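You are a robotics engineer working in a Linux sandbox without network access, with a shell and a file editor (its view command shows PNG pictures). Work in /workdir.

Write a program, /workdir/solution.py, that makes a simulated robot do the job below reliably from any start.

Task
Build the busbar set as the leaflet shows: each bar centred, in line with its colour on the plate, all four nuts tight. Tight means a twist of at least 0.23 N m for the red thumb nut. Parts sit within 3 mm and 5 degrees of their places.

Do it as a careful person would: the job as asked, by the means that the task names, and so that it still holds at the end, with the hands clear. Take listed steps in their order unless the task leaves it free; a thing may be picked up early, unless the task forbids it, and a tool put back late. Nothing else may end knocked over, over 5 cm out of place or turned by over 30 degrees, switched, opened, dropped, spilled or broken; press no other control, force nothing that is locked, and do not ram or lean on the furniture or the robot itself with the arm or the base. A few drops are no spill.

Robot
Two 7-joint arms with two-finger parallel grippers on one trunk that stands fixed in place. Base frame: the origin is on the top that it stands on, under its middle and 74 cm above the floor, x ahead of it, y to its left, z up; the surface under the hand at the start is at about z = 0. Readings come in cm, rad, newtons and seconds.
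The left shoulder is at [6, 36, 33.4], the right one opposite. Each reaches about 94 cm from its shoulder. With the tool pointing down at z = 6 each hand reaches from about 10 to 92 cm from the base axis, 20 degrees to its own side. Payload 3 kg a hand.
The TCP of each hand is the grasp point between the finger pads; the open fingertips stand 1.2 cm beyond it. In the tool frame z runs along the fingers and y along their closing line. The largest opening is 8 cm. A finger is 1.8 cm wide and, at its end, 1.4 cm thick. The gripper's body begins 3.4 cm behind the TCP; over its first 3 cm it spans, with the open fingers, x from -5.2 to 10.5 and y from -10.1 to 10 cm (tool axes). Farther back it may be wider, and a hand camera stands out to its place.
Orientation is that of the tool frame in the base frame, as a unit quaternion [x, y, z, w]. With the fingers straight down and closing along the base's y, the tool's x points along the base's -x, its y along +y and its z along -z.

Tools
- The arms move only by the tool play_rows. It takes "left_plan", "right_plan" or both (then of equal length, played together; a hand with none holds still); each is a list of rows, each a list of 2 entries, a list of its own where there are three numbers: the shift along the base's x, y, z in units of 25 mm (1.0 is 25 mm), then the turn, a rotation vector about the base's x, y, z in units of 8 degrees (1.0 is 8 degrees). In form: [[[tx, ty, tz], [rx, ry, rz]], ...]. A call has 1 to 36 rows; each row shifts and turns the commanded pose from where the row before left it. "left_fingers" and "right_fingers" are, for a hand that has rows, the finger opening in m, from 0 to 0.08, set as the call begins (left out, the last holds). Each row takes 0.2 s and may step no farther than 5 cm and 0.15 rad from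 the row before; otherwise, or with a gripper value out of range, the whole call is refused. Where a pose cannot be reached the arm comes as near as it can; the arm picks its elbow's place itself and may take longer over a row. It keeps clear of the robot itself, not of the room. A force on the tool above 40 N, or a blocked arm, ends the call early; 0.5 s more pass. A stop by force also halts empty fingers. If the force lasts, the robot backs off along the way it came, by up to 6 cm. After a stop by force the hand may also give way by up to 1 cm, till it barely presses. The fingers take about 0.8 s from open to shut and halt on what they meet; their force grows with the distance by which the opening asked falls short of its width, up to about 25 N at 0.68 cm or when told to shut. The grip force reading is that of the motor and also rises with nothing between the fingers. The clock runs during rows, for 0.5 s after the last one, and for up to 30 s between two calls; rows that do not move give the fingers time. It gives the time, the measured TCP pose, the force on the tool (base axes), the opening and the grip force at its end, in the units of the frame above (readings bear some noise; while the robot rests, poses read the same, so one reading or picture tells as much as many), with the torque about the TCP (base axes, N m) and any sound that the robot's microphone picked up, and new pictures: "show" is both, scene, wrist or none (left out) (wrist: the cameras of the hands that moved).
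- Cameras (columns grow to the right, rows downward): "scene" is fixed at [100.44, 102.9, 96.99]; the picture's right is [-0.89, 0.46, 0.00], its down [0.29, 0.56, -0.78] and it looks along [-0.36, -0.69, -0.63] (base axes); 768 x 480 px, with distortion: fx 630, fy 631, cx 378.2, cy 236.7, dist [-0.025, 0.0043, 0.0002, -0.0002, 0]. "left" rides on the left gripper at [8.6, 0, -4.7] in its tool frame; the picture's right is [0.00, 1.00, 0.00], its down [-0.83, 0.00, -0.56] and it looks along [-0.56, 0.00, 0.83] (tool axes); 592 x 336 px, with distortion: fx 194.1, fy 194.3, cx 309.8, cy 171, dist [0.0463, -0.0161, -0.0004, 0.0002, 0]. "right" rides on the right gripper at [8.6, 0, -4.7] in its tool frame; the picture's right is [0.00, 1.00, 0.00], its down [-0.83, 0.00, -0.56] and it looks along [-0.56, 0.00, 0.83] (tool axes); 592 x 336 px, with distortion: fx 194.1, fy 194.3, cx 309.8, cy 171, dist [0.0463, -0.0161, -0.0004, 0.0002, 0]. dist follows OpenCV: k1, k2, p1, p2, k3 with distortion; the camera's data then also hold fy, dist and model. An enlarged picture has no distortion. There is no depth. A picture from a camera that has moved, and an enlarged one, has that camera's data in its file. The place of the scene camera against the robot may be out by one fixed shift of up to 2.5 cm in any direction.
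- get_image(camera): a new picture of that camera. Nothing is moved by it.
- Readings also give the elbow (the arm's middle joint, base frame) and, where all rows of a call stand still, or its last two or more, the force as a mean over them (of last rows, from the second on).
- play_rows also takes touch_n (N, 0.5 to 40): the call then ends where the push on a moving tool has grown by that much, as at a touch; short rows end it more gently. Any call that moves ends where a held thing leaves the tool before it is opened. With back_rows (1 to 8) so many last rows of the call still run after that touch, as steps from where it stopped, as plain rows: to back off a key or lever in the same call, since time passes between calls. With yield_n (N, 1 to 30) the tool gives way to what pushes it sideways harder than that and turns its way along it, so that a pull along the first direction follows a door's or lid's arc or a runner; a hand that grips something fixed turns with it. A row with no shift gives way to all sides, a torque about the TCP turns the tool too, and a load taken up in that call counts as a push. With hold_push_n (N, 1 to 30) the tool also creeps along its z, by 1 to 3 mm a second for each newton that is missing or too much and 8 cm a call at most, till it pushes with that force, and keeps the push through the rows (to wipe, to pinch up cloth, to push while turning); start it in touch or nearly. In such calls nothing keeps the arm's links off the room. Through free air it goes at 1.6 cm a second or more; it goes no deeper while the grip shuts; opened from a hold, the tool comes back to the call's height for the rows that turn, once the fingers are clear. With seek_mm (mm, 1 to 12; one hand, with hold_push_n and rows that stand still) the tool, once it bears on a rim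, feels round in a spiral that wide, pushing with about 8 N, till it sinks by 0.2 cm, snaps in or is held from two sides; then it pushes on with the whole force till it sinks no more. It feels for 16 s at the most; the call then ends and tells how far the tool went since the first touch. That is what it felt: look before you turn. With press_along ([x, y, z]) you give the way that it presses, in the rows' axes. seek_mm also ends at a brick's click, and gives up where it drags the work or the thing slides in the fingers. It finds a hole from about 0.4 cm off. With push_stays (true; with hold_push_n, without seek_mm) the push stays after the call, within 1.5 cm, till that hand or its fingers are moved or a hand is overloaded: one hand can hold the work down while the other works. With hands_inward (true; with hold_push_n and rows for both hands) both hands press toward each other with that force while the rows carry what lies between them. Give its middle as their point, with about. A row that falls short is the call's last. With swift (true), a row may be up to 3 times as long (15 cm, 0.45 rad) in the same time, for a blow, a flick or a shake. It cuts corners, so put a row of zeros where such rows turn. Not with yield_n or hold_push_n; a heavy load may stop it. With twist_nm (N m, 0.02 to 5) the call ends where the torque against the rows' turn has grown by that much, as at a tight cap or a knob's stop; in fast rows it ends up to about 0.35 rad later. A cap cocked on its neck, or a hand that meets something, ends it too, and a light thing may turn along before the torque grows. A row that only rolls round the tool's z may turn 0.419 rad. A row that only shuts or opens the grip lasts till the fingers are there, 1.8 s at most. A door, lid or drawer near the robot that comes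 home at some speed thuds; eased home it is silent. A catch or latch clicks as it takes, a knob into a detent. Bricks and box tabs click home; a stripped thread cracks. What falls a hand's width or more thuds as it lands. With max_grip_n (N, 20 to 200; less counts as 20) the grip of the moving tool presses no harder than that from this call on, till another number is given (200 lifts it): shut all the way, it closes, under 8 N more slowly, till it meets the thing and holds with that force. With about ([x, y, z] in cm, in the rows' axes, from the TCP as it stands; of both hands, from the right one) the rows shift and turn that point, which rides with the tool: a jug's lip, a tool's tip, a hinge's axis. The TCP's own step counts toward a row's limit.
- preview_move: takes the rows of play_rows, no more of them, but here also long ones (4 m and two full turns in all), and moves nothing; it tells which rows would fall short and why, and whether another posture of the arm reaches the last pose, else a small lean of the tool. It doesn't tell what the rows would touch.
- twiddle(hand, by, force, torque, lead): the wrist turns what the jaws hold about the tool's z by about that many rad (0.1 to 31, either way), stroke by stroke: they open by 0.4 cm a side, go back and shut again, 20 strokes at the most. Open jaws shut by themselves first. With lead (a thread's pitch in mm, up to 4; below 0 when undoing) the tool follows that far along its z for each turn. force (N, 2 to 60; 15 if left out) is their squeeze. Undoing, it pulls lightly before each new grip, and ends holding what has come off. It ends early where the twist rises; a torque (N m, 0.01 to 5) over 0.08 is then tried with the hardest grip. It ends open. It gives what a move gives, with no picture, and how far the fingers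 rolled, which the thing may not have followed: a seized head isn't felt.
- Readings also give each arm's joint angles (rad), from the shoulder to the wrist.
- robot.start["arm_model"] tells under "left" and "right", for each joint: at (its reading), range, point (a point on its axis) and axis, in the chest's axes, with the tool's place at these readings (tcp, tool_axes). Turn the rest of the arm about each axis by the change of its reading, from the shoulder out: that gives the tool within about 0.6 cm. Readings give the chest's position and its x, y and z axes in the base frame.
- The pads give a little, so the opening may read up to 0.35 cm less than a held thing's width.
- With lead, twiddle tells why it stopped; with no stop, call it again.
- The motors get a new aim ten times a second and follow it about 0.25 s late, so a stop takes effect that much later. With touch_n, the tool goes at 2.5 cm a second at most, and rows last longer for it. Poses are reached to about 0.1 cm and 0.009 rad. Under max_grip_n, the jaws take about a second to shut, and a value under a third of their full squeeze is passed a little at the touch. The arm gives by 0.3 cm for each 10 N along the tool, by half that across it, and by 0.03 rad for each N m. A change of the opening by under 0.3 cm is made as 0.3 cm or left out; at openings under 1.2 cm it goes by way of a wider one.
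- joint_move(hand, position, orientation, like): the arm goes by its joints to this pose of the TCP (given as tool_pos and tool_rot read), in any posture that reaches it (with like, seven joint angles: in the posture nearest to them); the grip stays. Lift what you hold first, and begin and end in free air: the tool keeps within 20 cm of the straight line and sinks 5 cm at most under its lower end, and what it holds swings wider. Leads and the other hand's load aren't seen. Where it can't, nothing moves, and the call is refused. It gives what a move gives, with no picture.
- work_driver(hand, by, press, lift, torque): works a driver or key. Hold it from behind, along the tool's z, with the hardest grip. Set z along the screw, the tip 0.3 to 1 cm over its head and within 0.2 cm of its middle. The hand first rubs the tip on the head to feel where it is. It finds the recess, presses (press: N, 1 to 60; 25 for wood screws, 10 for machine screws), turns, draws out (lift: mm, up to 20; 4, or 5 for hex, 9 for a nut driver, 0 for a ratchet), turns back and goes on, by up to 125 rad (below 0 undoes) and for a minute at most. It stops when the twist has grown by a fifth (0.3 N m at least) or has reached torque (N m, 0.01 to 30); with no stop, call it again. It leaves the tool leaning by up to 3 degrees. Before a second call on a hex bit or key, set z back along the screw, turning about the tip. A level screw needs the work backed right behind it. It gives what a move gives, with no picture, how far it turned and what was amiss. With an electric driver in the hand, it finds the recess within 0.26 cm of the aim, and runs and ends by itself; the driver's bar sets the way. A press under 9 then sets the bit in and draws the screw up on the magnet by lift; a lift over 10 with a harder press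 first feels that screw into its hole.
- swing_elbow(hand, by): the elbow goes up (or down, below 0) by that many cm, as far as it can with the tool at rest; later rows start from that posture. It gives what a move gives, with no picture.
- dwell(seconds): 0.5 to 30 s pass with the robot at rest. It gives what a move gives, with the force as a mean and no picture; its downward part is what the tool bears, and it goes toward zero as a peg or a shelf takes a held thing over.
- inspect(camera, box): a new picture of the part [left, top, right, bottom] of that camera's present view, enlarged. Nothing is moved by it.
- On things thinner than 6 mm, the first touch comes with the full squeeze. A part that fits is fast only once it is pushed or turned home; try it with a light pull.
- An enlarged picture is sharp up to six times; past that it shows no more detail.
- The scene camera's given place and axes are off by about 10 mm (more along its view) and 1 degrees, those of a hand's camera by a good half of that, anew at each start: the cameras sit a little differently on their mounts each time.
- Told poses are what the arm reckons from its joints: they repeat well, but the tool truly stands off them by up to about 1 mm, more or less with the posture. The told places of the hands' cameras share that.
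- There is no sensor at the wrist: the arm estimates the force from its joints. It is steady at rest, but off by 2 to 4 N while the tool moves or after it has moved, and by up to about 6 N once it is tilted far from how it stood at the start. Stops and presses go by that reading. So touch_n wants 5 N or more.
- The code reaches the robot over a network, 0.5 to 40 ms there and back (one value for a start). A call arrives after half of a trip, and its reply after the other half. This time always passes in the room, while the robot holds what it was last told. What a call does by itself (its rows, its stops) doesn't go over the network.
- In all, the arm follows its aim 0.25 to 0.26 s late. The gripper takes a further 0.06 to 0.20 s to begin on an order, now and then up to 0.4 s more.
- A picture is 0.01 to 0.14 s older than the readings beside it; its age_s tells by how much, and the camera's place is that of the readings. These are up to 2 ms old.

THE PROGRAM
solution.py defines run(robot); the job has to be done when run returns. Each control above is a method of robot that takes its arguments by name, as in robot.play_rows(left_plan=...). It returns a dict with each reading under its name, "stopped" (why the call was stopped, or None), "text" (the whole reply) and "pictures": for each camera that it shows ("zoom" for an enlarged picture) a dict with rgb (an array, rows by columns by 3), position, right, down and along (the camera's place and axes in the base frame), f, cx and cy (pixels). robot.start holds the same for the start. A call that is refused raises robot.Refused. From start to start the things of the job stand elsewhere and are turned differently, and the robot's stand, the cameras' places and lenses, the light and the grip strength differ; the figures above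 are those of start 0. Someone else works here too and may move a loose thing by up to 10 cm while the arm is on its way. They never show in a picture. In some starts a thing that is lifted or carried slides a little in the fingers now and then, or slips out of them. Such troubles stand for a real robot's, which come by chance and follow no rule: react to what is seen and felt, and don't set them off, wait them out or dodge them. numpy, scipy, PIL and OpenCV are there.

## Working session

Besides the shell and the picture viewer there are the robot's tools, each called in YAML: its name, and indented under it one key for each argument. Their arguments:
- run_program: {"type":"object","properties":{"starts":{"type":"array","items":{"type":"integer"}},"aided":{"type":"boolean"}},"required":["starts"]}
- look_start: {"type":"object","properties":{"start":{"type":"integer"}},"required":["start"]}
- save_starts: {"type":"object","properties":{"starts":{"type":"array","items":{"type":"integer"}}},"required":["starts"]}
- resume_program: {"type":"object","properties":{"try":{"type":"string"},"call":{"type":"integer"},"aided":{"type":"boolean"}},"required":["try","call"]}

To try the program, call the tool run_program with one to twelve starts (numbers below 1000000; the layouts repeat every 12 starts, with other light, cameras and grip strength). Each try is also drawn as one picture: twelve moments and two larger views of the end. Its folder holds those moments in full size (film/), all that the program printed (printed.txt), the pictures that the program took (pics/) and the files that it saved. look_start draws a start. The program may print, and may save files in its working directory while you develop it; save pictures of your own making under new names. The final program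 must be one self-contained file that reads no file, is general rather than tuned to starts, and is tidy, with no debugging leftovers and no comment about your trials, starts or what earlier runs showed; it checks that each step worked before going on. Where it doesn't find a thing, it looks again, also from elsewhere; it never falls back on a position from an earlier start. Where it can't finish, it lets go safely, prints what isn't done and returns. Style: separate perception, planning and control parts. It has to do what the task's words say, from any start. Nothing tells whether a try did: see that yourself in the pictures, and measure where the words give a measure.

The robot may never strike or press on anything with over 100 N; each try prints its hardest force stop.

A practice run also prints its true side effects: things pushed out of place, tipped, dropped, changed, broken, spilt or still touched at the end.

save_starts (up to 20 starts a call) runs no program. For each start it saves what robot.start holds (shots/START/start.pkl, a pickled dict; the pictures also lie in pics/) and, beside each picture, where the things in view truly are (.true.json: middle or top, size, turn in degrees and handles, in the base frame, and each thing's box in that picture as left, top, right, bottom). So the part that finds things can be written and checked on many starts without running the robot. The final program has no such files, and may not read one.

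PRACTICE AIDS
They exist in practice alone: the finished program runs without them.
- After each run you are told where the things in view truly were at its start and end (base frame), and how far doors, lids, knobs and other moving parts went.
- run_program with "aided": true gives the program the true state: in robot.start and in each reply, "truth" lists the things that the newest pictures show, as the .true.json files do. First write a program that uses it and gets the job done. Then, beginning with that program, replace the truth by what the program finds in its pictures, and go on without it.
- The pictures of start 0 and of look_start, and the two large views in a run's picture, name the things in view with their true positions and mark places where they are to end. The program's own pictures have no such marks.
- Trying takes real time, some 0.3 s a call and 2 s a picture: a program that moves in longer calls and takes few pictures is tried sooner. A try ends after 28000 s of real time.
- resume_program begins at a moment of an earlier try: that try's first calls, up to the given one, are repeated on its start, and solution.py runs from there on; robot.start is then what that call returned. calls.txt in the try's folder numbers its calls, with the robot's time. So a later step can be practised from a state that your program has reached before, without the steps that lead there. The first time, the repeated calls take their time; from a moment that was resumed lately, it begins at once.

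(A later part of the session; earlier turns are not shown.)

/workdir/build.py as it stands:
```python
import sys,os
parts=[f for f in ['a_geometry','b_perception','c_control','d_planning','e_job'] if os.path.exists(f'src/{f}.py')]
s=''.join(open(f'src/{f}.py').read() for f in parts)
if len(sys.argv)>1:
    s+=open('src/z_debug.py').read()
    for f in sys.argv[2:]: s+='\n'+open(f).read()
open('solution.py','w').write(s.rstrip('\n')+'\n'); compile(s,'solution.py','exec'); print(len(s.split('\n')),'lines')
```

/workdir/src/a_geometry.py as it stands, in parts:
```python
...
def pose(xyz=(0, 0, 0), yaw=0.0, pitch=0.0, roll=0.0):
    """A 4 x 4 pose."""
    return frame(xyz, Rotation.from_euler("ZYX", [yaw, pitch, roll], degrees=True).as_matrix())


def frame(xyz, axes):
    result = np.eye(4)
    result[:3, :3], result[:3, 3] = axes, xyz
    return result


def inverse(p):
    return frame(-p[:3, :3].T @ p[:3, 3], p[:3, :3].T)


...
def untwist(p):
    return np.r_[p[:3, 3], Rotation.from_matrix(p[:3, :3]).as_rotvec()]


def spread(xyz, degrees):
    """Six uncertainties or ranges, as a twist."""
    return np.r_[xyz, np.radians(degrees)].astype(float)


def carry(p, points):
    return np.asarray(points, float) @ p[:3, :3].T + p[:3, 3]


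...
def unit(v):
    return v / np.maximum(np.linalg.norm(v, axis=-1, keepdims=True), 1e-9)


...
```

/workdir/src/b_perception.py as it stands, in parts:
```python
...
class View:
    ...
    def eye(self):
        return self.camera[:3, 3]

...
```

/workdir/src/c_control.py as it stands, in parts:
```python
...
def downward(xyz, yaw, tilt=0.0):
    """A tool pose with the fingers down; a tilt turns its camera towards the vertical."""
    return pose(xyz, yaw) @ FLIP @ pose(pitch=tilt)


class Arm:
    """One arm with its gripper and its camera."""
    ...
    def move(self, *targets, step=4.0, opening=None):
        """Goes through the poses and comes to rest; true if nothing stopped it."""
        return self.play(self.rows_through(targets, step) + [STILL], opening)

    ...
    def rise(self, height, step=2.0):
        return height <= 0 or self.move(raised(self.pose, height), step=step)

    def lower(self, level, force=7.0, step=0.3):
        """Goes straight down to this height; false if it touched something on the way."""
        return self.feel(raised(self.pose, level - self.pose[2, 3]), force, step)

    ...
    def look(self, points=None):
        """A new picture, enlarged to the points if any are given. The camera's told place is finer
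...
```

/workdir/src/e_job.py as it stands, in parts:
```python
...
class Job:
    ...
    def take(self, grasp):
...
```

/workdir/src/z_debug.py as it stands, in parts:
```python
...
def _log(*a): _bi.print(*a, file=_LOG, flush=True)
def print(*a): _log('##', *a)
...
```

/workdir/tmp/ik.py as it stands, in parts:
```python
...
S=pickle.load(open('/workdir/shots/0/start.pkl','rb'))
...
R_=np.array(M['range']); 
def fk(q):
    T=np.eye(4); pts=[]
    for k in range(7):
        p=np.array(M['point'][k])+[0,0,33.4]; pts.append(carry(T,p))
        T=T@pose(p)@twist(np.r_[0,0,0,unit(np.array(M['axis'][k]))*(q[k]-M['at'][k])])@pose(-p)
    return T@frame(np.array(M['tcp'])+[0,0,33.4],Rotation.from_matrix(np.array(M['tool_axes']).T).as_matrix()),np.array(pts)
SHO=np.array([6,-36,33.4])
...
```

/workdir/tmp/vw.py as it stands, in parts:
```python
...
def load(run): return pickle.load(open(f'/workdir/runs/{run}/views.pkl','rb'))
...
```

```bash
cd /workdir/tmp && python3 -c "
from ik import *
for s in ('left','right'):
    for k,v in S['arm_model'][s].items(): print(s,k,v)
"; ls; cat ik2.py | head -40
```

```text
left at [0.29042, -0.21834, 0.12182, 2.27294, 0.02985, 1.08577, 0.39479]
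left range [[-2.86234, 2.86234], [-1.72788, 1.72788], [-2.86234, 2.86234], [0.10472, 3.03687], [-2.86234, 2.86234], [-0.57596, 3.12414], [-3.64774, 2.07694]]
left point [[6.0, 36.0, 0.0], [6.0, 36.0, 0.0], [-0.56, 37.96, 30.85], [6.81, 34.71, 32.63], [41.61, 19.92, 22.01], [41.61, 19.92, 22.01], [49.73, 16.53, 11.31]]
left axis [[0.0, 0.0, -1.0], [0.2863, 0.9581, 0.0], [0.2076, -0.062, -0.9763], [0.3979, 0.9171, 0.0263], [-0.8163, 0.3408, 0.4664], [0.3852, 0.9228, 0.0], [0.0002, -0.0001, 1.0]]
left slides [False, False, False, False, False, False, False]
left tcp [49.73, 16.53, 1.31]
left tool_axes [[-1.0, 0.0007, 0.0002], [0.0007, 1.0, 0.0001], [-0.0002, 0.0001, -1.0]]
right at [0.12043, -0.09966, 0.1103, 2.21325, 0.01274, 1.02713, 0.22462]
right range [[-2.86234, 2.86234], [-1.72788, 1.72788], [-2.86234, 2.86234], [0.10472, 3.03687], [-2.86234, 2.86234], [-0.57596, 3.12414], [-3.64774, 2.07694]]
right point [[6.0, -36.0, 0.0], [6.0, -36.0, 0.0], [2.88, -36.38, 31.45], [10.87, -34.5, 32.26], [47.06, -26.16, 19.47], [47.06, -26.16, 19.47], [55.64, -24.2, 8.78]]
right axis [[0.0, 0.0, 1.0], [-0.1202, 0.9928, 0.0], [-0.0988, -0.012, 0.995], [-0.2282, 0.9736, -0.011], [0.8347, 0.1898, -0.517], [-0.2218, 0.9751, 0.0], [0.0004, 0.0001, -1.0]]
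right slides [False, False, False, False, False, False, False]
right tcp [55.65, -24.2, -1.22]
right tool_axes [[-1.0, 0.001, -0.0004], [0.001, 1.0, 0.0001], [0.0004, 0.0001, -1.0]]
a.png
b.png
c.png
c.py
chk8.py
col.py
he1.pkl
ik.py
ik2.py
ik3.py
jig.py
jig1.pkl
jig2.py
jig3.pkl
jig3.py
jig4.py
leaf.pkl
leaf.py
leaf2.py
m.png
parts.py
scenes0.png
scenes1.png
scenes2.png
t1.py
vw.py
from ik import *
T,pts=fk(M['at']); print('wrist',pts[5]-T[:3,3])
for q4 in (3.037,3.0,2.95,2.9):
    q=np.array(M['at']); q[3]=q4; print(q4,np.linalg.norm(fk(q)[1][5]-SHO))
for s,(x,y,yaw) in {2:(22.6,-48.6,111),10:(25.3,-34.1,66),9:(28.2,-36.9,63),6:(30,-37.5,82)}.items():
  for yw in (yaw,yaw-180):
    for tilt in (0,15,30):
      o=[]
      for place in (0,4):
        T=pose((x,y,.8),yw)@downward((place,0,4.7),0,tilt)
        best=[]
        for sg in (1,-1):
            q,e,pts=ik(T,[sg*.6,.3,-sg*.8,2.9,sg*.3,0,np.radians(-yw)])
            best.append(f"e{e:.1f} el{pts[3].round()} q4 {q[3]:.2f}")
        o.append(f"pl{place} d{postures(T)[:,1].min():.1f} "+' '.join(dict.fromkeys(best)))
      print(s,yw,tilt,' | '.join(o))
```

```bash
cd /workdir/tmp && cat > ik4.py <<'E'
from ik import *
def solve(T,phi,q0):
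    r=unit((T[:3,3]-SHO)*[1,1,0]); W=T[:3,3]-20.7*T[:3,2]+8.8*(pose(yaw=phi)[:3,:3]@r)
    def f(q):
        t,p=fk(q); return np.r_[untwist(inverse(T)@t)*[1,1,1,30,30,30],0.2*(p[5]-W)]
    r=least_squares(f,np.clip(q0,R_[:,0]+.01,R_[:,1]-.01),bounds=(R_[:,0],R_[:,1]),max_nfev=60)
    return r.x,np.abs(r.fun).max(),fk(r.x)[1]
if __name__=='__main__':
  for s,(x,y,yaw) in {2:(22.6,-48.6,111),10:(25.3,-34.1,66),7:(32.9,-36.3,81)}.items():
    for z in (5.5,16):
      print(s,z)
      for phi in range(-150,181,30):
        sg=np.sign(phi) or 1
        best=min((solve(downward((x,y,z),yw),phi,[np.arctan2(y+36,x-6),.2,0,2.7,sg*k*(np.pi-abs(np.radians(phi))),0,0]) for yw in (yaw,yaw-180) for k in (1,-1)),key=lambda r:r[1])
        if best[1]<.1: print('  ',phi,best[0],'elbow',best[2][3].round(),'wrist',best[2][5].round())
E
python3 ik4.py
```

```text
2 5.5
   -90 [ 0.03  0.22 -1.03  2.96 -1.9  -0.2  -1.02] elbow [ 17. -43.  63.] wrist [ 17. -56.  26.]
   -60 [-0.26  0.21 -0.66  2.85 -2.34 -0.18 -0.49] elbow [ 17. -44.  63.] wrist [ 21. -57.  26.]
   -30 [-0.47  0.21 -0.33  2.78 -2.75 -0.18  0.03] elbow [ 18. -45.  63.] wrist [ 26. -57.  26.]
   30 [-0.83  0.21  0.33  2.78  2.75 -0.18  1.08] elbow [ 18. -45.  63.] wrist [ 31. -50.  26.]
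   60 [-1.04  0.21  0.66  2.85  2.35 -0.18 -1.54] elbow [ 17. -45.  63.] wrist [ 31. -45.  26.]
   90 [-1.32  0.22  1.03  2.96  1.91 -0.2  -1.02] elbow [ 16. -45.  63.] wrist [ 28. -42.  26.]
2 16
   -30 [-1.68 -0.27  0.87  2.8  -2.74 -0.56  0.03] elbow [ 13. -33.  65.] wrist [ 26. -57.  37.]
   30 [ 0.38 -0.27 -0.87  2.8   2.74 -0.56  1.08] elbow [  5. -43.  65.] wrist [ 31. -50.  37.]
10 5.5
   -90 [ 0.62  0.15 -0.92  3.   -1.95 -0.13  0.52] elbow [ 18. -36.  64.] wrist [ 26. -43.  26.]
   -60 [ 0.43  0.18 -0.62  2.89 -2.37 -0.15  1.04] elbow [ 19. -35.  63.] wrist [ 30. -41.  26.]
   -30 [ 0.26  0.19 -0.31  2.82 -2.76 -0.15 -1.58] elbow [ 20. -35.  63.] wrist [ 33. -38.  26.]
   30 [-0.06  0.19  0.31  2.82  2.76 -0.15 -0.53] elbow [ 20. -34.  63.] wrist [ 32. -29.  26.]
   60 [-0.23  0.18  0.62  2.89  2.37 -0.15 -0.01] elbow [ 19. -34.  63.] wrist [ 29. -26.  26.]
   90 [-0.43  0.15  0.92  3.    1.95 -0.13  0.52] elbow [ 18. -34.  64.] wrist [ 24. -25.  26.]
10 16
   -30 [-0.82 -0.3   0.76  2.84 -2.75 -0.55 -1.58] elbow [  8. -30.  65.] wrist [ 33. -38.  37.]
   30 [ 1.01 -0.3  -0.75  2.84  2.75 -0.55 -0.53] elbow [  9. -42.  65.] wrist [ 32. -29.  37.]
7 5.5
   -150 [-0.67  0.08  0.42  3.04 -0.8   0.05 -0.87] elbow [ 16. -40.  64.] wrist [ 25. -41.  26.]
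   -120 [-1.82  0.69  1.32  2.94 -1.57  0.66 -0.42] elbow [  8. -59.  56.] wrist [ 28. -44.  26.]
   -60 [ 0.56  0.36 -0.79  2.67 -2.25 -0.33  0.67] elbow [ 23. -32.  61.] wrist [ 37. -44.  26.]
   -30 [ 0.25  0.32 -0.38  2.59 -2.71 -0.28  1.19] elbow [ 23. -35.  61.] wrist [ 40. -41.  26.]
   30 [-0.27  0.32  0.38  2.59  2.71 -0.28 -0.9 ] elbow [ 23. -38.  61.] wrist [ 41. -32.  26.]
   60 [-0.58  0.36  0.79  2.67  2.25 -0.33 -0.38] elbow [ 23. -40.  61.] wrist [ 37. -29.  26.]
   120 [ 1.8   0.69 -1.32  2.94  1.57  0.66  0.71] elbow [  9. -13.  57.] wrist [ 28. -29.  26.]
   150 [ 0.65  0.08 -0.42  3.04  0.81  0.05  1.16] elbow [ 16. -33.  64.] wrist [ 26. -32.  26.]
7 16
```

```bash
cd /workdir
cat > exp.py <<'E'
class Chain:
    def __init__(self, start, side):
        model = start["arm_model"][side]
        chest = frame(start["chest position"], Rotation.from_matrix(np.transpose(start["chest axes"])).as_matrix())
        self.rest, self.limits = np.array(model["at"]), np.transpose(model["range"])
        self.points, self.axes = carry(chest, model["point"]), unit(np.array(model["axis"])) @ chest[:3, :3].T
        self.tool = chest @ frame(model["tcp"], Rotation.from_matrix(np.transpose(model["tool_axes"])).as_matrix())
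    def forward(self, joints):
        result = np.eye(4)
        for point, turn in zip(self.points, Rotation.from_rotvec(self.axes * (joints - self.rest)[:, None]).as_matrix()):
            result = result @ frame(point - turn @ point, turn)
        return result @ self.tool
    def solve(self, tool, roll):
        def misses(q): return np.r_[untwist(inverse(tool) @ self.forward(q)) / spread([1] * 3, [2] * 3), 5 * (q[4] - roll)]
        best=min((least_squares(misses,[0,.2,0,2.7,roll,0,last],bounds=self.limits,max_nfev=50) for last in (-2.5,-.8,1)),key=lambda r:r.cost)
        return best.x,best.cost
def _main(robot):
    T=robot.start['truth']
    for side,name in (('right','barrier'),('left','clamp')):
        arm=Arm(robot,side); ch=Chain(robot.start,side)
        def J(): _log('   q',np.array(arm.reply[side+'_joint angles']),arm.reply[side+'_elbow'])
        t=min([x for x in T if name in x['name']],key=lambda x:x['centre'][0])
        yaw=t['yaw']+(90 if side=='left' else 0); xy=t['centre'][:2]
        if np.hypot(xy[0]-6,abs(xy[1])-36)>32: continue
        best=[]
        for yw in (yaw,yaw-180):
            for roll in (2.3,-2.3):
                q,c=ch.solve(downward((*xy,12),yw),roll); _log(yw,roll,q,round(c,2)); best.append((c+abs(q[6]+.785)+(roll*arm.sign>0),yw,q))
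        _,yw,q=min(best,key=lambda b:b[0])
        gate=downward((42,arm.sign*40,16),yw)
        arm.move(gate,opening=4.2 if side=='left' else 1.6); J(); q0=arm.reply[side+'_joint angles']
        def jm(p,q):
            try: arm.take(robot.joint_move(hand=side,position=p[:3,3].tolist(),orientation=Rotation.from_matrix(p[:3,:3]).as_quat().tolist(),like=[float(v) for v in q])); J(); return True
            except robot.Refused: return False
        hov=downward((*xy,12),yw)
        if not jm(hov,q): continue
        arm.look()
        arm.move(downward((*xy,12),yw,14)); J(); arm.look()
        arm.move(downward((*xy,7.5),yw)); J()
        arm.lower(5.5 if side=='right' else 2.4,step=0.5); J(); robot.get_image(camera='scene')
        arm.rise(12-arm.pose[2,3]); J()
        jm(gate,q0)
E
python3 build.py debug exp.py
```

```text
1314 lines
```

run_program:
  starts: [2,4,11]
  aided: true

```text
start 2: the program ran to its end; ended at 18 s after 10 calls; force stops 0; side effects: none; picture: runs/020_start2/film.png
truly, at the start (base frame, cm): brown support middle [65.7, -10.2, 1.3], turned 176.0 degrees; grey clamp middle [48.6, 22.0, 1.0], turned 175.0 degrees; brown support middle [60.4, -10.4, 1.3], turned 172.0 degrees; grey clamp middle [40.7, 26.0, 1.0], turned -169.0 degrees; red busbar middle [38.3, -42.7, 1.8], turned 111.0 degrees; yellow busbar middle [46.2, -39.8, 1.8], turned 111.0 degrees; blue busbar middle [34.4, -44.2, 1.8], turned 111.0 degrees; black busbar middle [42.2, -41.2, 1.8], turned 111.0 degrees; phase barrier middle [30.4, -45.7, 3.1], turned 111.0 degrees; phase barrier middle [26.5, -47.1, 3.1], turned 111.0 degrees; phase barrier middle [22.6, -48.6, 3.1], turned 111.0 degrees; clear shroud middle [62.2, 18.1, 1.2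], turned 72.0 degrees; red thumb nut middle [65.9, -25.0, 0.8], turned 76.0 degrees; red thumb nut middle [58.0, -26.4, 0.8], turned 86.0 degrees; red thumb nut middle [67.9, 2.5, 0.8], turned 82.0 degrees; red thumb nut middle [61.7, 1.8, 0.8], turned 76.0 degrees
truly, at the end (base frame, cm): brown support middle [65.7, -10.2, 1.3], turned 176.0 degrees; grey clamp middle [48.6, 22.0, 1.0], turned 175.0 degrees; brown support middle [60.4, -10.4, 1.3], turned 172.0 degrees; grey clamp middle [40.7, 26.0, 1.0], turned -169.0 degrees; red busbar middle [38.3, -42.7, 1.8], turned 111.0 degrees; yellow busbar middle [46.2, -39.8, 1.8], turned 111.0 degrees; blue busbar middle [34.4, -44.2, 1.8], turned 111.0 degrees; black busbar middle [42.2, -41.2, 1.8], turned 111.0 degrees; phase barrier middle [30.4, -45.7, 3.1], turned 111.0 degrees; phase barrier middle [26.5, -47.1, 3.1], turned 111.0 degrees; phase barrier middle [22.6, -48.6, 3.1], turned 111.0 degrees; clear shroud middle [62.2, 18.1, 1.2], turned 72.0 degrees; red thumb nut middle [65.9, -25.0, 0.8], turned 76.0 degrees; red thumb nut middle [58.0, -26.4, 0.8], turned 86.0 degrees; red thumb nut middle [67.9, 2.5, 0.8], turned 82.0 degrees; red thumb nut middle [61.7, 1.8, 0.8], turned 76.0 degrees
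 real 14

start 4: the program ran to its end; ended at 19 s after 10 calls; force stops 0; side effects: none; picture: runs/020_start4/film.png
truly, at the start (base frame, cm): brown support middle [66.0, -3.4, 1.3], turned -179.0 degrees; grey clamp middle [46.0, 30.8, 1.0], turned 171.0 degrees; brown support middle [60.6, -1.7, 1.3], turned -179.0 degrees; grey clamp middle [31.1, 21.6, 1.0], turned 145.0 degrees; red busbar middle [57.7, -35.3, 1.8], turned 87.0 degrees; yellow busbar middle [66.1, -35.8, 1.8], turned 87.0 degrees; blue busbar middle [53.5, -35.1, 1.8], turned 87.0 degrees; black busbar middle [61.9, -35.5, 1.8], turned 87.0 degrees; phase barrier middle [49.3, -34.9, 3.1], turned 87.0 degrees; phase barrier middle [45.1, -34.7, 3.1], turned 87.0 degrees; phase barrier middle [40.9, -34.5, 3.1], turned 87.0 degrees; clear shroud middle [61.0, 27.4, 1.2], turned 86.0 degrees; red thumb nut middle [66.9, -16.6, 0.8], turned 66.0 degrees; red thumb nut middle [61.2, -16.3, 0.8], turned 91.0 degrees; red thumb nut middle [67.2, 11.7, 0.8], turned 90.0 degrees; red thumb nut middle [61.3, 12.5, 0.8], turned 95.0 degrees
truly, at the end (base frame, cm): brown support middle [66.0, -3.4, 1.3], turned -179.0 degrees; grey clamp middle [46.0, 30.8, 1.0], turned 171.0 degrees; brown support middle [60.6, -1.7, 1.3], turned -179.0 degrees; grey clamp middle [31.1, 21.6, 1.0], turned 145.0 degrees; red busbar middle [57.7, -35.3, 1.8], turned 87.0 degrees; yellow busbar middle [66.1, -35.8, 1.8], turned 87.0 degrees; blue busbar middle [53.5, -35.1, 1.8], turned 87.0 degrees; black busbar middle [61.9, -35.5, 1.8], turned 87.0 degrees; phase barrier middle [49.3, -34.9, 3.1], turned 87.0 degrees; phase barrier middle [45.1, -34.7, 3.1], turned 87.0 degrees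; phase barrier middle [40.9, -34.5, 3.1], turned 87.0 degrees; clear shroud middle [61.0, 27.4, 1.2], turned 86.0 degrees; red thumb nut middle [66.9, -16.6, 0.8], turned 66.0 degrees; red thumb nut middle [61.2, -16.3, 0.8], turned 91.0 degrees; red thumb nut middle [67.2, 11.7, 0.8], turned 90.0 degrees; red thumb nut middle [61.3, 12.5, 0.8], turned 95.0 degrees
 real 15

start 11: the program ran to its end; ended at 37 s after 20 calls; force stops 0; side effects: none; picture: runs/020_start11/film.png
truly, at the start (base frame, cm): brown support middle [67.4, 1.9, 1.3], turned -171.0 degrees; grey clamp middle [42.7, 25.8, 1.0], turned -179.0 degrees; brown support middle [61.5, 1.5, 1.3], turned -172.0 degrees; grey clamp middle [30.5, 28.1, 1.0], turned 155.0 degrees; red busbar middle [53.4, -34.7, 1.8], turned 97.0 degrees; yellow busbar middle [61.8, -33.6, 1.8], turned 97.0 degrees; blue busbar middle [49.3, -35.2, 1.8], turned 97.0 degrees; black busbar middle [57.6, -34.1, 1.8], turned 97.0 degrees; phase barrier middle [45.1, -35.8, 3.1], turned 97.0 degrees; phase barrier middle [41.0, -36.3, 3.1], turned 97.0 degrees; phase barrier middle [36.8, -36.8, 3.1], turned 97.0 degrees; clear shroud middle [57.3, 31.2, 1.2], turned 97.0 degrees; red thumb nut middle [66.3, -19.7, 0.8], turned 61.0 degrees; red thumb nut middle [66.7, -13.1, 0.8], turned 75.0 degrees; red thumb nut middle [65.5, 16.2, 0.8], turned 95.0 degrees; red thumb nut middle [60.3, 16.3, 0.8], turned 88.0 degrees
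truly, at the end (base frame, cm): brown support middle [67.4, 1.9, 1.3], turned -171.0 degrees; grey clamp middle [42.7, 25.8, 1.0], turned -179.0 degrees; brown support middle [61.5, 1.5, 1.3], turned -172.0 degrees; grey clamp middle [30.5, 28.1, 1.0], turned 155.0 degrees; red busbar middle [53.4, -34.7, 1.8], turned 97.0 degrees; yellow busbar middle [61.8, -33.6, 1.8], turned 97.0 degrees; blue busbar middle [49.3, -35.2, 1.8], turned 97.0 degrees; black busbar middle [57.6, -34.1, 1.8], turned 97.0 degrees; phase barrier middle [45.1, -35.8, 3.1], turned 97.0 degrees; phase barrier middle [41.0, -36.3, 3.1], turned 97.0 degrees; phase barrier middle [36.8, -36.8, 3.1], turned 97.0 degrees; clear shroud middle [57.3, 31.2, 1.2], turned 97.0 degrees; red thumb nut middle [66.3, -19.7, 0.8], turned 61.0 degrees; red thumb nut middle [66.7, -13.1, 0.8], turned 75.0 degrees; red thumb nut middle [65.5, 16.2, 0.8], turned 95.0 degrees; red thumb nut middle [60.3, 16.3, 0.8], turned 88.0 degrees
 real 28
```

```bash
cd /workdir && for s in 2 4 11; do echo "-- $s"; grep -v "TRUTH\|view\|#0" runs/020_start$s/log.txt | sed 's/F\[.*M\[[^]]*\]//' | cut -c1-330; done
```

```text
-- 2
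111.0 2.3 [-2.2   0.39  1.82  2.88  2.3  -0.51  1.61] 0.0
111.0 -2.3 [ 0.9   0.39 -1.82  2.88 -2.3  -0.52 -0.5 ] 0.0
-69.0 2.3 [ 0.94 -0.39 -1.32  2.88  2.3  -0.51 -1.53] 0.0
-69.0 -2.3 [ 0.9   0.39 -1.82  2.88 -2.3  -0.52 -3.65] 0.0
    #1 t3.0 r (42.02,-39.98,16.00|-68.97,0.28,-0.19) w1.64   
   q [-0.32 -0.22  0.23  2.84  0.1   0.53  1.02] [7.49, -34.49, 65.99]
    #2 t7.0 r (22.54,-48.64,12.02|-68.97,-0.12,0.22) w1.64   
   q [ 0.94 -0.42 -1.31  2.9   2.25 -0.53 -1.48] [5.89, -49.58, 63.11]
    #4 t8.4 r (22.69,-48.56,11.93|-69.05,12.61,-0.31) w1.64   
   q [ 1.33 -0.3  -1.97  2.67  2.85 -0.57 -2.3 ] [10.4, -49.81, 62.69]
    #6 t9.8 r (22.58,-48.60,7.47|-68.97,0.19,-0.13) w1.64   
   q [ 1.77 -0.18 -2.22  2.82  2.55 -0.26 -1.82] [14.6, -45.09, 63.6]
    #7 t11.3 r (22.59,-48.61,5.55|-68.97,0.25,-0.04) w1.64   
   q [ 2.06 -0.21 -2.44  2.85  2.35 -0.19 -1.55] [16.71, -44.9, 62.89]
    #9 t13.0 r (22.50,-48.67,11.97|-68.97,0.25,-0.04) w1.64   
   q [ 0.81 -0.14 -1.34  2.8   2.79 -0.41 -2.14] [10.0, -43.42, 64.99]
    #10 t18.1 r (41.96,-39.96,16.03|-69.06,0.00,0.00) w1.64   
   q [-0.28 -0.22  0.19  2.84  0.09  0.52  1.04] [7.4, -34.79, 65.98]
    #10 t0.0 l (55.75,4.61,34.03|0.00,0.00,0.00) w8.00   
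-- 4
235.0 2.3 [-0.45  0.29  1.11  2.56  2.6  -0.52  2.08] 1.2
235.0 -2.3 [ 1.64  0.41 -1.33  2.61 -2.34 -0.58  0.58] 0.04
55.0 2.3 [-0.6   0.41  1.33  2.61  2.34 -0.58 -0.76] 0.04
55.0 -2.3 [ 1.65  0.41 -1.33  2.61 -2.34 -0.58 -2.56] 0.04
    #1 t3.0 l (41.94,40.03,16.03|55.03,0.11,-0.20) w4.20   
   q [ 0.01 -0.22 -0.13  2.84 -0.05  0.52  0.88] [7.09, 37.1, 65.99]
    #2 t6.9 l (31.12,21.56,11.98|55.03,-0.05,0.10) w4.20   
   q [-0.59  0.41  1.32  2.6   2.37 -0.58 -0.79] [22.5, 37.41, 61.58]
    #4 t8.3 l (31.04,21.66,12.05|54.82,13.93,-0.16) w4.20   
   q [-0.82  0.56  1.35  2.54  2.56 -0.57 -1.18] [24.41, 43.89, 59.19]
    #6 t9.6 l (31.11,21.65,7.50|55.18,0.36,0.06) w4.20   
   q [-0.24  0.4   0.95  2.6   2.32 -0.43 -0.73] [23.79, 33.4, 60.7]
    #7 t12.5 l (31.15,21.57,2.34|55.18,0.36,0.06) w4.20   
   q [ 0.12  0.46  0.62  2.62  2.07 -0.29 -0.43] [25.31, 28.9, 58.7]
    #9 t14.4 l (31.10,21.64,12.04|55.03,0.20,0.11) w4.20   
   q [-0.5   0.32  1.19  2.57  2.53 -0.53 -0.97] [21.0, 35.49, 62.39]
    #10 t18.6 l (42.00,40.02,15.96|55.13,-0.15,-0.21) w4.20   
   q [-0.01 -0.22 -0.11  2.85 -0.05  0.51  0.89] [7.2, 36.89, 66.0]
-- 11
97.0 2.3 [-0.96  0.35  1.09  2.5   2.54 -0.55  2.08] 0.74
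97.0 -2.3 [ 1.    0.41 -1.22  2.54 -2.38 -0.58  0.59] 0.16
-83.0 2.3 [-1.05  0.41  1.22  2.54  2.38 -0.58 -0.88] 0.16
-83.0 -2.3 [ 1.    0.41 -1.22  2.54 -2.38 -0.58 -2.55] 0.16
    #1 t3.4 r (42.00,-40.02,15.99|-82.94,0.24,0.10) w1.59   
   q [-0.19 -0.22  0.09  2.84  0.05  0.52  1.3 ] [7.3, -35.51, 66.01]
    #2 t7.4 r (36.80,-36.77,11.99|-83.03,-0.32,-0.02) w1.59   
   q [-1.    0.38  1.16  2.52  2.45 -0.58 -0.95] [20.39, -44.41, 61.48]
    #4 t8.8 r (36.80,-36.90,12.01|-83.12,14.40,0.13) w1.59   
   q [-1.2   0.5   1.14  2.44  2.77 -0.57 -1.47] [19.49, -50.19, 59.59]
    #6 t10.2 r (36.76,-36.70,7.56|-82.94,0.10,-0.24) w1.59   
   q [-0.62  0.39  0.76  2.5   2.48 -0.44 -0.99] [23.6, -41.59, 60.3]
    #7 t11.9 r (36.79,-36.76,5.47|-82.94,0.10,-0.24) w1.59   
   q [-0.52  0.43  0.67  2.51  2.4  -0.39 -0.9 ] [25.08, -41.11, 59.39]
    #9 t13.7 r (36.79,-36.73,12.00|-82.94,-0.15,-0.17) w1.59   
   q [-0.83  0.3   0.95  2.49  2.64 -0.53 -1.16] [20.4, -41.9, 62.11]
    #10 t17.9 r (41.95,-40.02,16.03|-82.78,-0.02,0.32) w1.59   
   q [-0.23 -0.22  0.13  2.85  0.06  0.51  1.29] [7.31, -35.19, 66.0]
    #10 t0.0 l (61.97,16.58,35.57|0.00,0.00,0.00) w8.01   
245.0 2.3 [-0.98  0.46  1.57  2.78  2.15 -0.58 -3.65] 0.86
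245.0 -2.3 [ 1.6   0.41 -1.52  2.72 -2.3  -0.56  0.46] 0.0
65.0 2.3 [-0.98  0.41  1.52  2.72  2.3  -0.56 -0.71] 0.0
65.0 -2.3 [ 1.6   0.41 -1.52  2.72 -2.3  -0.56 -2.68] 0.0
    #11 t21.0 l (42.00,40.00,15.97|64.93,-0.06,0.10) w4.20   
   q [-0.02 -0.21 -0.1   2.84 -0.04  0.52  1.05] [7.21, 36.9, 66.0]
    #12 t24.9 l (30.50,28.10,12.03|65.00,-0.06,0.10) w4.20   
   q [-0.98  0.42  1.52  2.72  2.29 -0.57 -0.7 ] [20.22, 42.41, 62.09]
    #14 t26.2 l (30.44,28.10,11.94|65.05,14.01,-0.19) w4.20   
   q [-1.17  0.59  1.49  2.66  2.46 -0.57 -1.09] [20.69, 49.51, 59.2]
    #16 t27.6 l (30.59,28.08,7.54|64.84,-0.06,0.10) w4.20   
   q [-0.54  0.35  1.07  2.72  2.24 -0.4  -0.64] [22.19, 37.2, 61.7]
    #17 t30.5 l (30.53,28.13,2.41|64.84,0.04,0.16) w4.20   
   q [ 0.12  0.35  0.48  2.79  1.86 -0.17 -0.15] [23.09, 30.1, 60.61]
    #19 t32.5 l (30.56,28.04,11.93|64.84,-0.06,0.10) w4.20   
   q [-0.92  0.33  1.44  2.69  2.44 -0.52 -0.87] [19.31, 40.0, 63.0]
    #20 t36.6 l (41.94,40.04,15.97|64.84,-0.04,-0.16) w4.20   
   q [-0.02 -0.22 -0.1   2.85 -0.04  0.51  1.04] [7.22, 36.81, 65.98]
```

```bash
cd /workdir
cat > tmp/holds.py <<'E'
import re,sys,numpy as np
for r in sys.argv[1:]:
    print('--',r)
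    txt=open(f'/workdir/runs/{r}/log.txt').read()
    for blk in txt.split('===== fill')[1:]:
        name=re.match(r'.*real \d+ (.*)',blk).group(1)
        t=re.findall(r'> take.*hold\[(.*?)\]',blk)
        if not t: continue
        nom=np.array(t[-1].split(),float)
        hs=[np.array(re.split('[,|]',h),float) for h in re.findall(r'      hold \((.*?)\)',blk.split('> take')[-1])]
        c=re.findall(r'## .*: ([\d.]+) mm',blk)
        print(f'{name:14s}',' '.join(f"({h[0]-nom[0]:+.2f},{h[1]:+.2f},{h[2]-nom[2]:+.2f},{h[4]:+.1f})" for h in hs),c,'seek' if 'sank' in blk else '')
E
python3 tmp/holds.py 016_start{0,1,4,5,11}
```

```text
-- 016_start0
right support  (-0.04,-0.01,+0.06,-0.4) (-0.04,-0.01,+0.05,-0.3) (-0.04,-0.01,+0.05,-0.4) (-0.04,-0.01,+0.04,-0.3) ['0.5'] seek
left support   (-0.02,-0.00,-0.03,+0.0) (-0.02,-0.00,-0.04,+0.1) (-0.02,-0.00,-0.03,+0.1) (-0.01,-0.01,-0.01,+0.1) ['0.5'] 
red bar        (+0.15,-0.04,-0.06,-1.0) (+0.20,-0.04,-0.12,-1.3) (+0.23,-0.05,-0.15,-1.6) (+0.25,-0.04,-0.18,-1.8) ['3.7'] seek
-- 016_start1
right support  (-0.02,-0.01,-0.01,-0.1) (-0.02,-0.02,-0.01,-0.1) (+0.01,-0.02,-0.01,-0.1) ['0.4'] 
left support   (+0.02,-0.00,-0.07,+0.3) (+0.02,+0.00,-0.08,+0.3) (+0.00,-0.00,-0.13,+0.4) ['0.6'] seek
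red bar        (-0.02,-0.02,+0.11,+0.1) (-0.03,-0.02,+0.10,+0.1) (-0.03,-0.02,+0.11,+0.1) (-0.08,-0.01,+0.11,-0.1) ['0.6'] 
yellow bar     (-0.02,-0.01,+0.02,-0.2) (+0.00,-0.00,+0.00,-0.5) (+0.00,-0.00,+0.00,-0.5) (-0.00,-0.01,-0.02,-0.6) ['0.9'] 
blue bar       (+0.05,-0.01,+0.03,+0.3) (+0.05,-0.01,+0.03,+0.2) (+0.06,-0.01,+0.01,+0.1) ['0.8'] 
black bar      (+0.04,-0.01,+0.02,+0.2) (+0.05,-0.01,+0.01,+0.1) (+0.06,-0.01,+0.00,-0.0) (+0.06,-0.01,+0.00,+0.1) ['1.0'] 
-- 016_start4
right support  (+0.02,-0.02,+0.00,+0.1) (+0.02,-0.02,+0.00,+0.1) (+0.01,-0.02,+0.00,-0.2) ['0.7'] 
left support   (-0.02,-0.02,+0.04,-0.3) (-0.02,-0.03,+0.04,-0.3) (-0.02,-0.03,+0.04,-0.3) (-0.01,-0.03,+0.04,-0.2) ['0.7'] 
red bar        (+0.05,-0.01,-0.08,-0.3) (+0.04,-0.02,-0.07,-0.3) (+0.04,-0.02,-0.08,-0.3) (-0.01,-0.02,-0.09,-0.8) ['1.1'] 
yellow bar     (+0.09,-0.01,+0.15,-0.6) (+0.08,-0.01,+0.18,-0.4) (+0.06,-0.01,+0.20,-0.8) ['0.5'] 
blue bar       (+0.04,-0.01,+0.00,-0.1) (+0.03,-0.01,+0.01,-0.1) (+0.03,-0.01,+0.01,-0.1) (+0.04,-0.01,+0.00,-0.1) ['1.2'] 
black bar      (-0.01,-0.01,-0.03,+0.1) (-0.02,-0.01,-0.02,+0.1) (-0.02,-0.02,-0.02,+0.1) ['0.5'] 
barrier 1      (+0.03,-0.01,+0.03,+0.1) (-0.01,-0.00,-0.03,-0.6) (+0.03,-0.01,+0.03,+0.0) ['0.8'] 
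barrier 2      (+0.03,-0.01,+0.02,-0.1) (+0.03,-0.01,+0.03,-0.0) (+0.03,-0.01,+0.02,-0.1) (+0.07,-0.01,-0.15,-0.9) ['1.1'] 
barrier 3      (+0.02,-0.01,-0.04,-0.1) (+0.02,-0.01,-0.07,-0.1) (+0.07,-0.01,-0.13,-0.5) ['1.1'] 
right clamp    (-0.03,-0.01,-0.03,+0.1) (-0.02,-0.01,-0.05,+0.0) (-0.02,-0.01,-0.04,+0.1) (-0.03,-0.01,-0.13,+0.2) ['1.3'] 
left clamp      [] 
-- 016_start5
right support  (+0.01,-0.03,+0.02,+0.2) (+0.00,-0.04,+0.02,+0.3) (+0.01,-0.04,+0.01,+0.2) ['0.4'] 
left support   (-0.02,-0.03,-0.05,+0.0) (-0.02,-0.03,-0.05,+0.1) (-0.02,-0.03,-0.05,+0.0) (-0.06,-0.03,-0.04,-0.0) ['0.9'] 
red bar        (+0.08,-0.01,-0.09,-0.6) (+0.10,-0.00,-0.13,-0.8) (+0.11,-0.00,-0.13,-0.9) (+0.17,-0.00,-0.11,-1.7) ['2.2'] 
-- 016_start11
right support  (+0.00,-0.00,+0.06,+0.4) (+0.00,-0.01,+0.06,+0.3) (-0.00,-0.01,+0.05,+0.3) (-0.00,+0.00,+0.03,+0.2) ['0.8'] seek
left support   (-0.02,-0.00,-0.07,-0.0) (-0.02,-0.00,-0.07,-0.1) (-0.02,+0.00,-0.08,+0.1) ['1.1'] 
red bar        (+0.02,-0.04,-0.01,-0.1) (+0.05,-0.04,-0.05,-0.4) (+0.05,-0.04,-0.06,-0.4) (+0.03,-0.04,-0.04,-0.6) ['0.9'] 
yellow bar     (-0.00,-0.04,+0.01,-0.3) (+0.01,-0.03,+0.00,-0.4) (+0.09,-0.03,-0.03,-0.4) ['1.5'] 
blue bar       (+0.05,-0.04,+0.05,-0.2) (+0.06,-0.04,+0.04,-0.3) (+0.05,-0.04,+0.04,-0.4) ['0.8'] 
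black bar      (-0.01,-0.04,-0.01,-0.2) (+0.01,-0.04,-0.04,-0.4) (+0.01,-0.04,-0.04,-0.5) ['0.5'] 
barrier 1      (+0.01,-0.04,+0.03,+0.2) (-0.02,-0.04,+0.03,+0.1) (-0.01,-0.04,+0.03,+0.1) (-0.02,-0.04,+0.02,+0.1) ['0.4'] 
barrier 2      (+0.01,-0.04,+0.03,+0.2) (-0.00,-0.04,+0.04,+0.2) (-0.01,-0.04,+0.05,+0.3) (-0.01,-0.04,+0.05,+0.4) ['0.9'] 
barrier 3      (-0.08,-0.04,+0.02,-0.2) (-0.09,-0.04,+0.03,-0.1) (-0.09,-0.04,+0.04,-0.2) (-0.09,-0.04,+0.04,-0.3) ['0.7'] 
right clamp    (-0.01,-0.00,+0.08,-0.4) (-0.01,-0.01,+0.08,-0.4) (-0.01,-0.01,+0.07,-0.5) (+0.02,-0.00,+0.06,+2.1) ['1.8'] seek
```

```bash
cd /workdir && grep -n "view.*approach" runs/016_start4/log.txt | sed -n '14,21p'; python3 tmp/vw.py 016_start4 $(grep "view.*approach" runs/016_start4/log.txt | sed -n '13,14p;19,20p' | awk '{print $2}') -p
```

```text
492:    view 52 right f198 noise 1.0 approach
536:    view 57 right f185 noise 1.2 approach
541:    view 58 right f221 noise 0.8 approach
586:    view 63 right f185 noise 1.0 approach
591:    view 64 right f220 noise 0.7 approach
647:    view 70 right f185 noise 1.0 approach
652:    view 71 right f221 noise 0.7 approach
702:    view 76 left f185 noise 1.2 approach
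```

View /workdir/tmp/m.png

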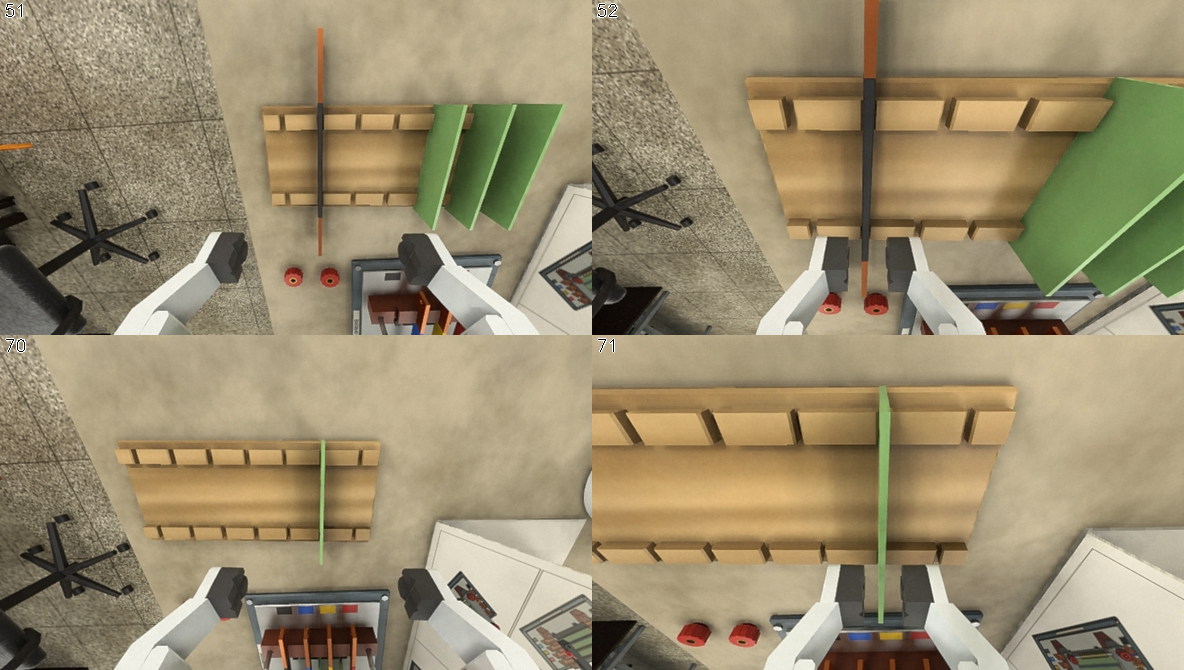

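```bash
cd /workdir/tmp && cat > ik5.py <<'E'
from ik import *
def solve(T,roll,q0):
    f=lambda q: np.r_[untwist(inverse(T)@fk(q)[0])*[1,1,1,30,30,30],5*(q[4]-roll)]
    r=least_squares(f,q0,bounds=(R_[:,0],R_[:,1]),max_nfev=90); return r.x,r.cost
def polar(r,az,z,h): return downward((6+r*np.cos(np.radians(az)),-36+r*np.sin(np.radians(az)),z),az-h)
az=-20
for rn,zn in ((36,15),(35,13)):
  qa,c=solve(polar(rn,az,zn,-45),0,[-.35,-.2,0,2.8,0,.5,-.78]); print('nat',qa,c)
  for rt,zt,ro in ((26,12,2.5),(27,11.5,2.6),(27,12,2.7)):
    for sg,h in ((1,87),(-1,183)):
        qb,c=solve(polar(rt,az,zt,h),sg*ro,[-.35-sg*.9,.35,sg*1.2,2.7,sg*ro,-.5,-.78])
        P_=[fk(qa+(qb-qa)*t)[0] for t in np.linspace(0,1,11)]
        xyz=np.array([p[:3,3] for p in P_]); print(rt,zt,sg,qb,round(c,3),'min',xyz.min(0),'max',xyz.max(0),'tilt',max(np.degrees(np.arccos(-p[2,2].clip(-1,1))) for p in P_).round())
E
python3 ik5.py; cd ..; python3 - <<'E'
import json
for s in range(12):
    d=json.load(open(f'/workdir/shots/{s}/pics/000_scene.true.json')); t=d['things'] if isinstance(d,dict) else d
    print(s,[(x['name'],x['centre'],x['size']) for x in t if not any(k in x['name'] for k in ('support','clamp','busbar','barrier','shroud','nut'))])
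E
```

```text
nat [-0.35 -0.19  0.    2.85 -0.    0.48 -0.79] 4.1265332545707006e-27
26 12 1 [-1.55  0.3   1.39  2.67  2.5  -0.5  -0.86] 0.0 min [ 30.43 -54.02  10.59] max [ 43.72 -44.89  15.  ] tilt 20.0
26 12 -1 [ 0.86  0.3  -1.39  2.67 -2.5  -0.5  -0.71] 0.0 min [ 30.43 -49.23  10.59] max [ 45.34 -42.67  15.  ] tilt 20.0
27 11.5 1 [-1.36  0.26  1.17  2.62  2.6  -0.47 -0.99] 0.0 min [ 31.37 -55.17  10.82] max [ 44.33 -45.23  15.  ] tilt 21.0
27 11.5 -1 [ 0.66  0.26 -1.17  2.62 -2.6  -0.47 -0.58] 0.0 min [ 31.37 -49.27  10.81] max [ 46.41 -42.31  15.  ] tilt 21.0
27 12 1 [-1.33  0.22  1.12  2.61  2.7  -0.47 -1.1 ] 0.0 min [ 31.37 -56.05  11.41] max [ 44.48 -45.23  15.31] tilt 23.0
27 12 -1 [ 0.64  0.22 -1.12  2.61 -2.7  -0.47 -0.47] 0.0 min [ 31.37 -49.17  11.41] max [ 46.92 -41.63  15.31] tilt 23.0
nat [-0.35 -0.14  0.    2.89 -0.    0.4  -0.79] 1.1842131090072168e-27
26 12 1 [-1.55  0.3   1.39  2.67  2.5  -0.5  -0.86] 0.0 min [ 30.43 -54.08  10.39] max [ 42.5  -44.89  13.  ] tilt 18.0
26 12 -1 [ 0.86  0.3  -1.39  2.67 -2.5  -0.5  -0.71] 0.0 min [ 30.43 -48.52  10.38] max [ 44.52 -42.32  13.  ] tilt 18.0
27 11.5 1 [-1.36  0.26  1.17  2.62  2.6  -0.47 -0.99] 0.0 min [ 31.37 -55.25  10.73] max [ 43.09 -45.23  13.26] tilt 20.0
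27 11.5 -1 [ 0.66  0.26 -1.17  2.62 -2.6  -0.47 -0.58] 0.0 min [ 31.37 -48.55  10.72] max [ 45.59 -41.94  13.26] tilt 20.0
27 12 1 [-1.33  0.22  1.12  2.61  2.7  -0.47 -1.1 ] 0.0 min [ 31.37 -56.11  11.31] max [ 43.21 -45.23  13.77] tilt 21.0
27 12 -1 [ 0.64  0.22 -1.12  2.61 -2.7  -0.47 -0.47] 0.0 min [ 31.37 -48.5   11.31] max [ 46.08 -41.24  13.77] tilt 21.0
0 []
1 []
2 []
3 []
4 []
5 []
6 []
7 [('bar rest', [45.3, -38.4, 0.8], [13.0, 30.0, 1.6])]
8 []
9 []
10 []
11 []
```

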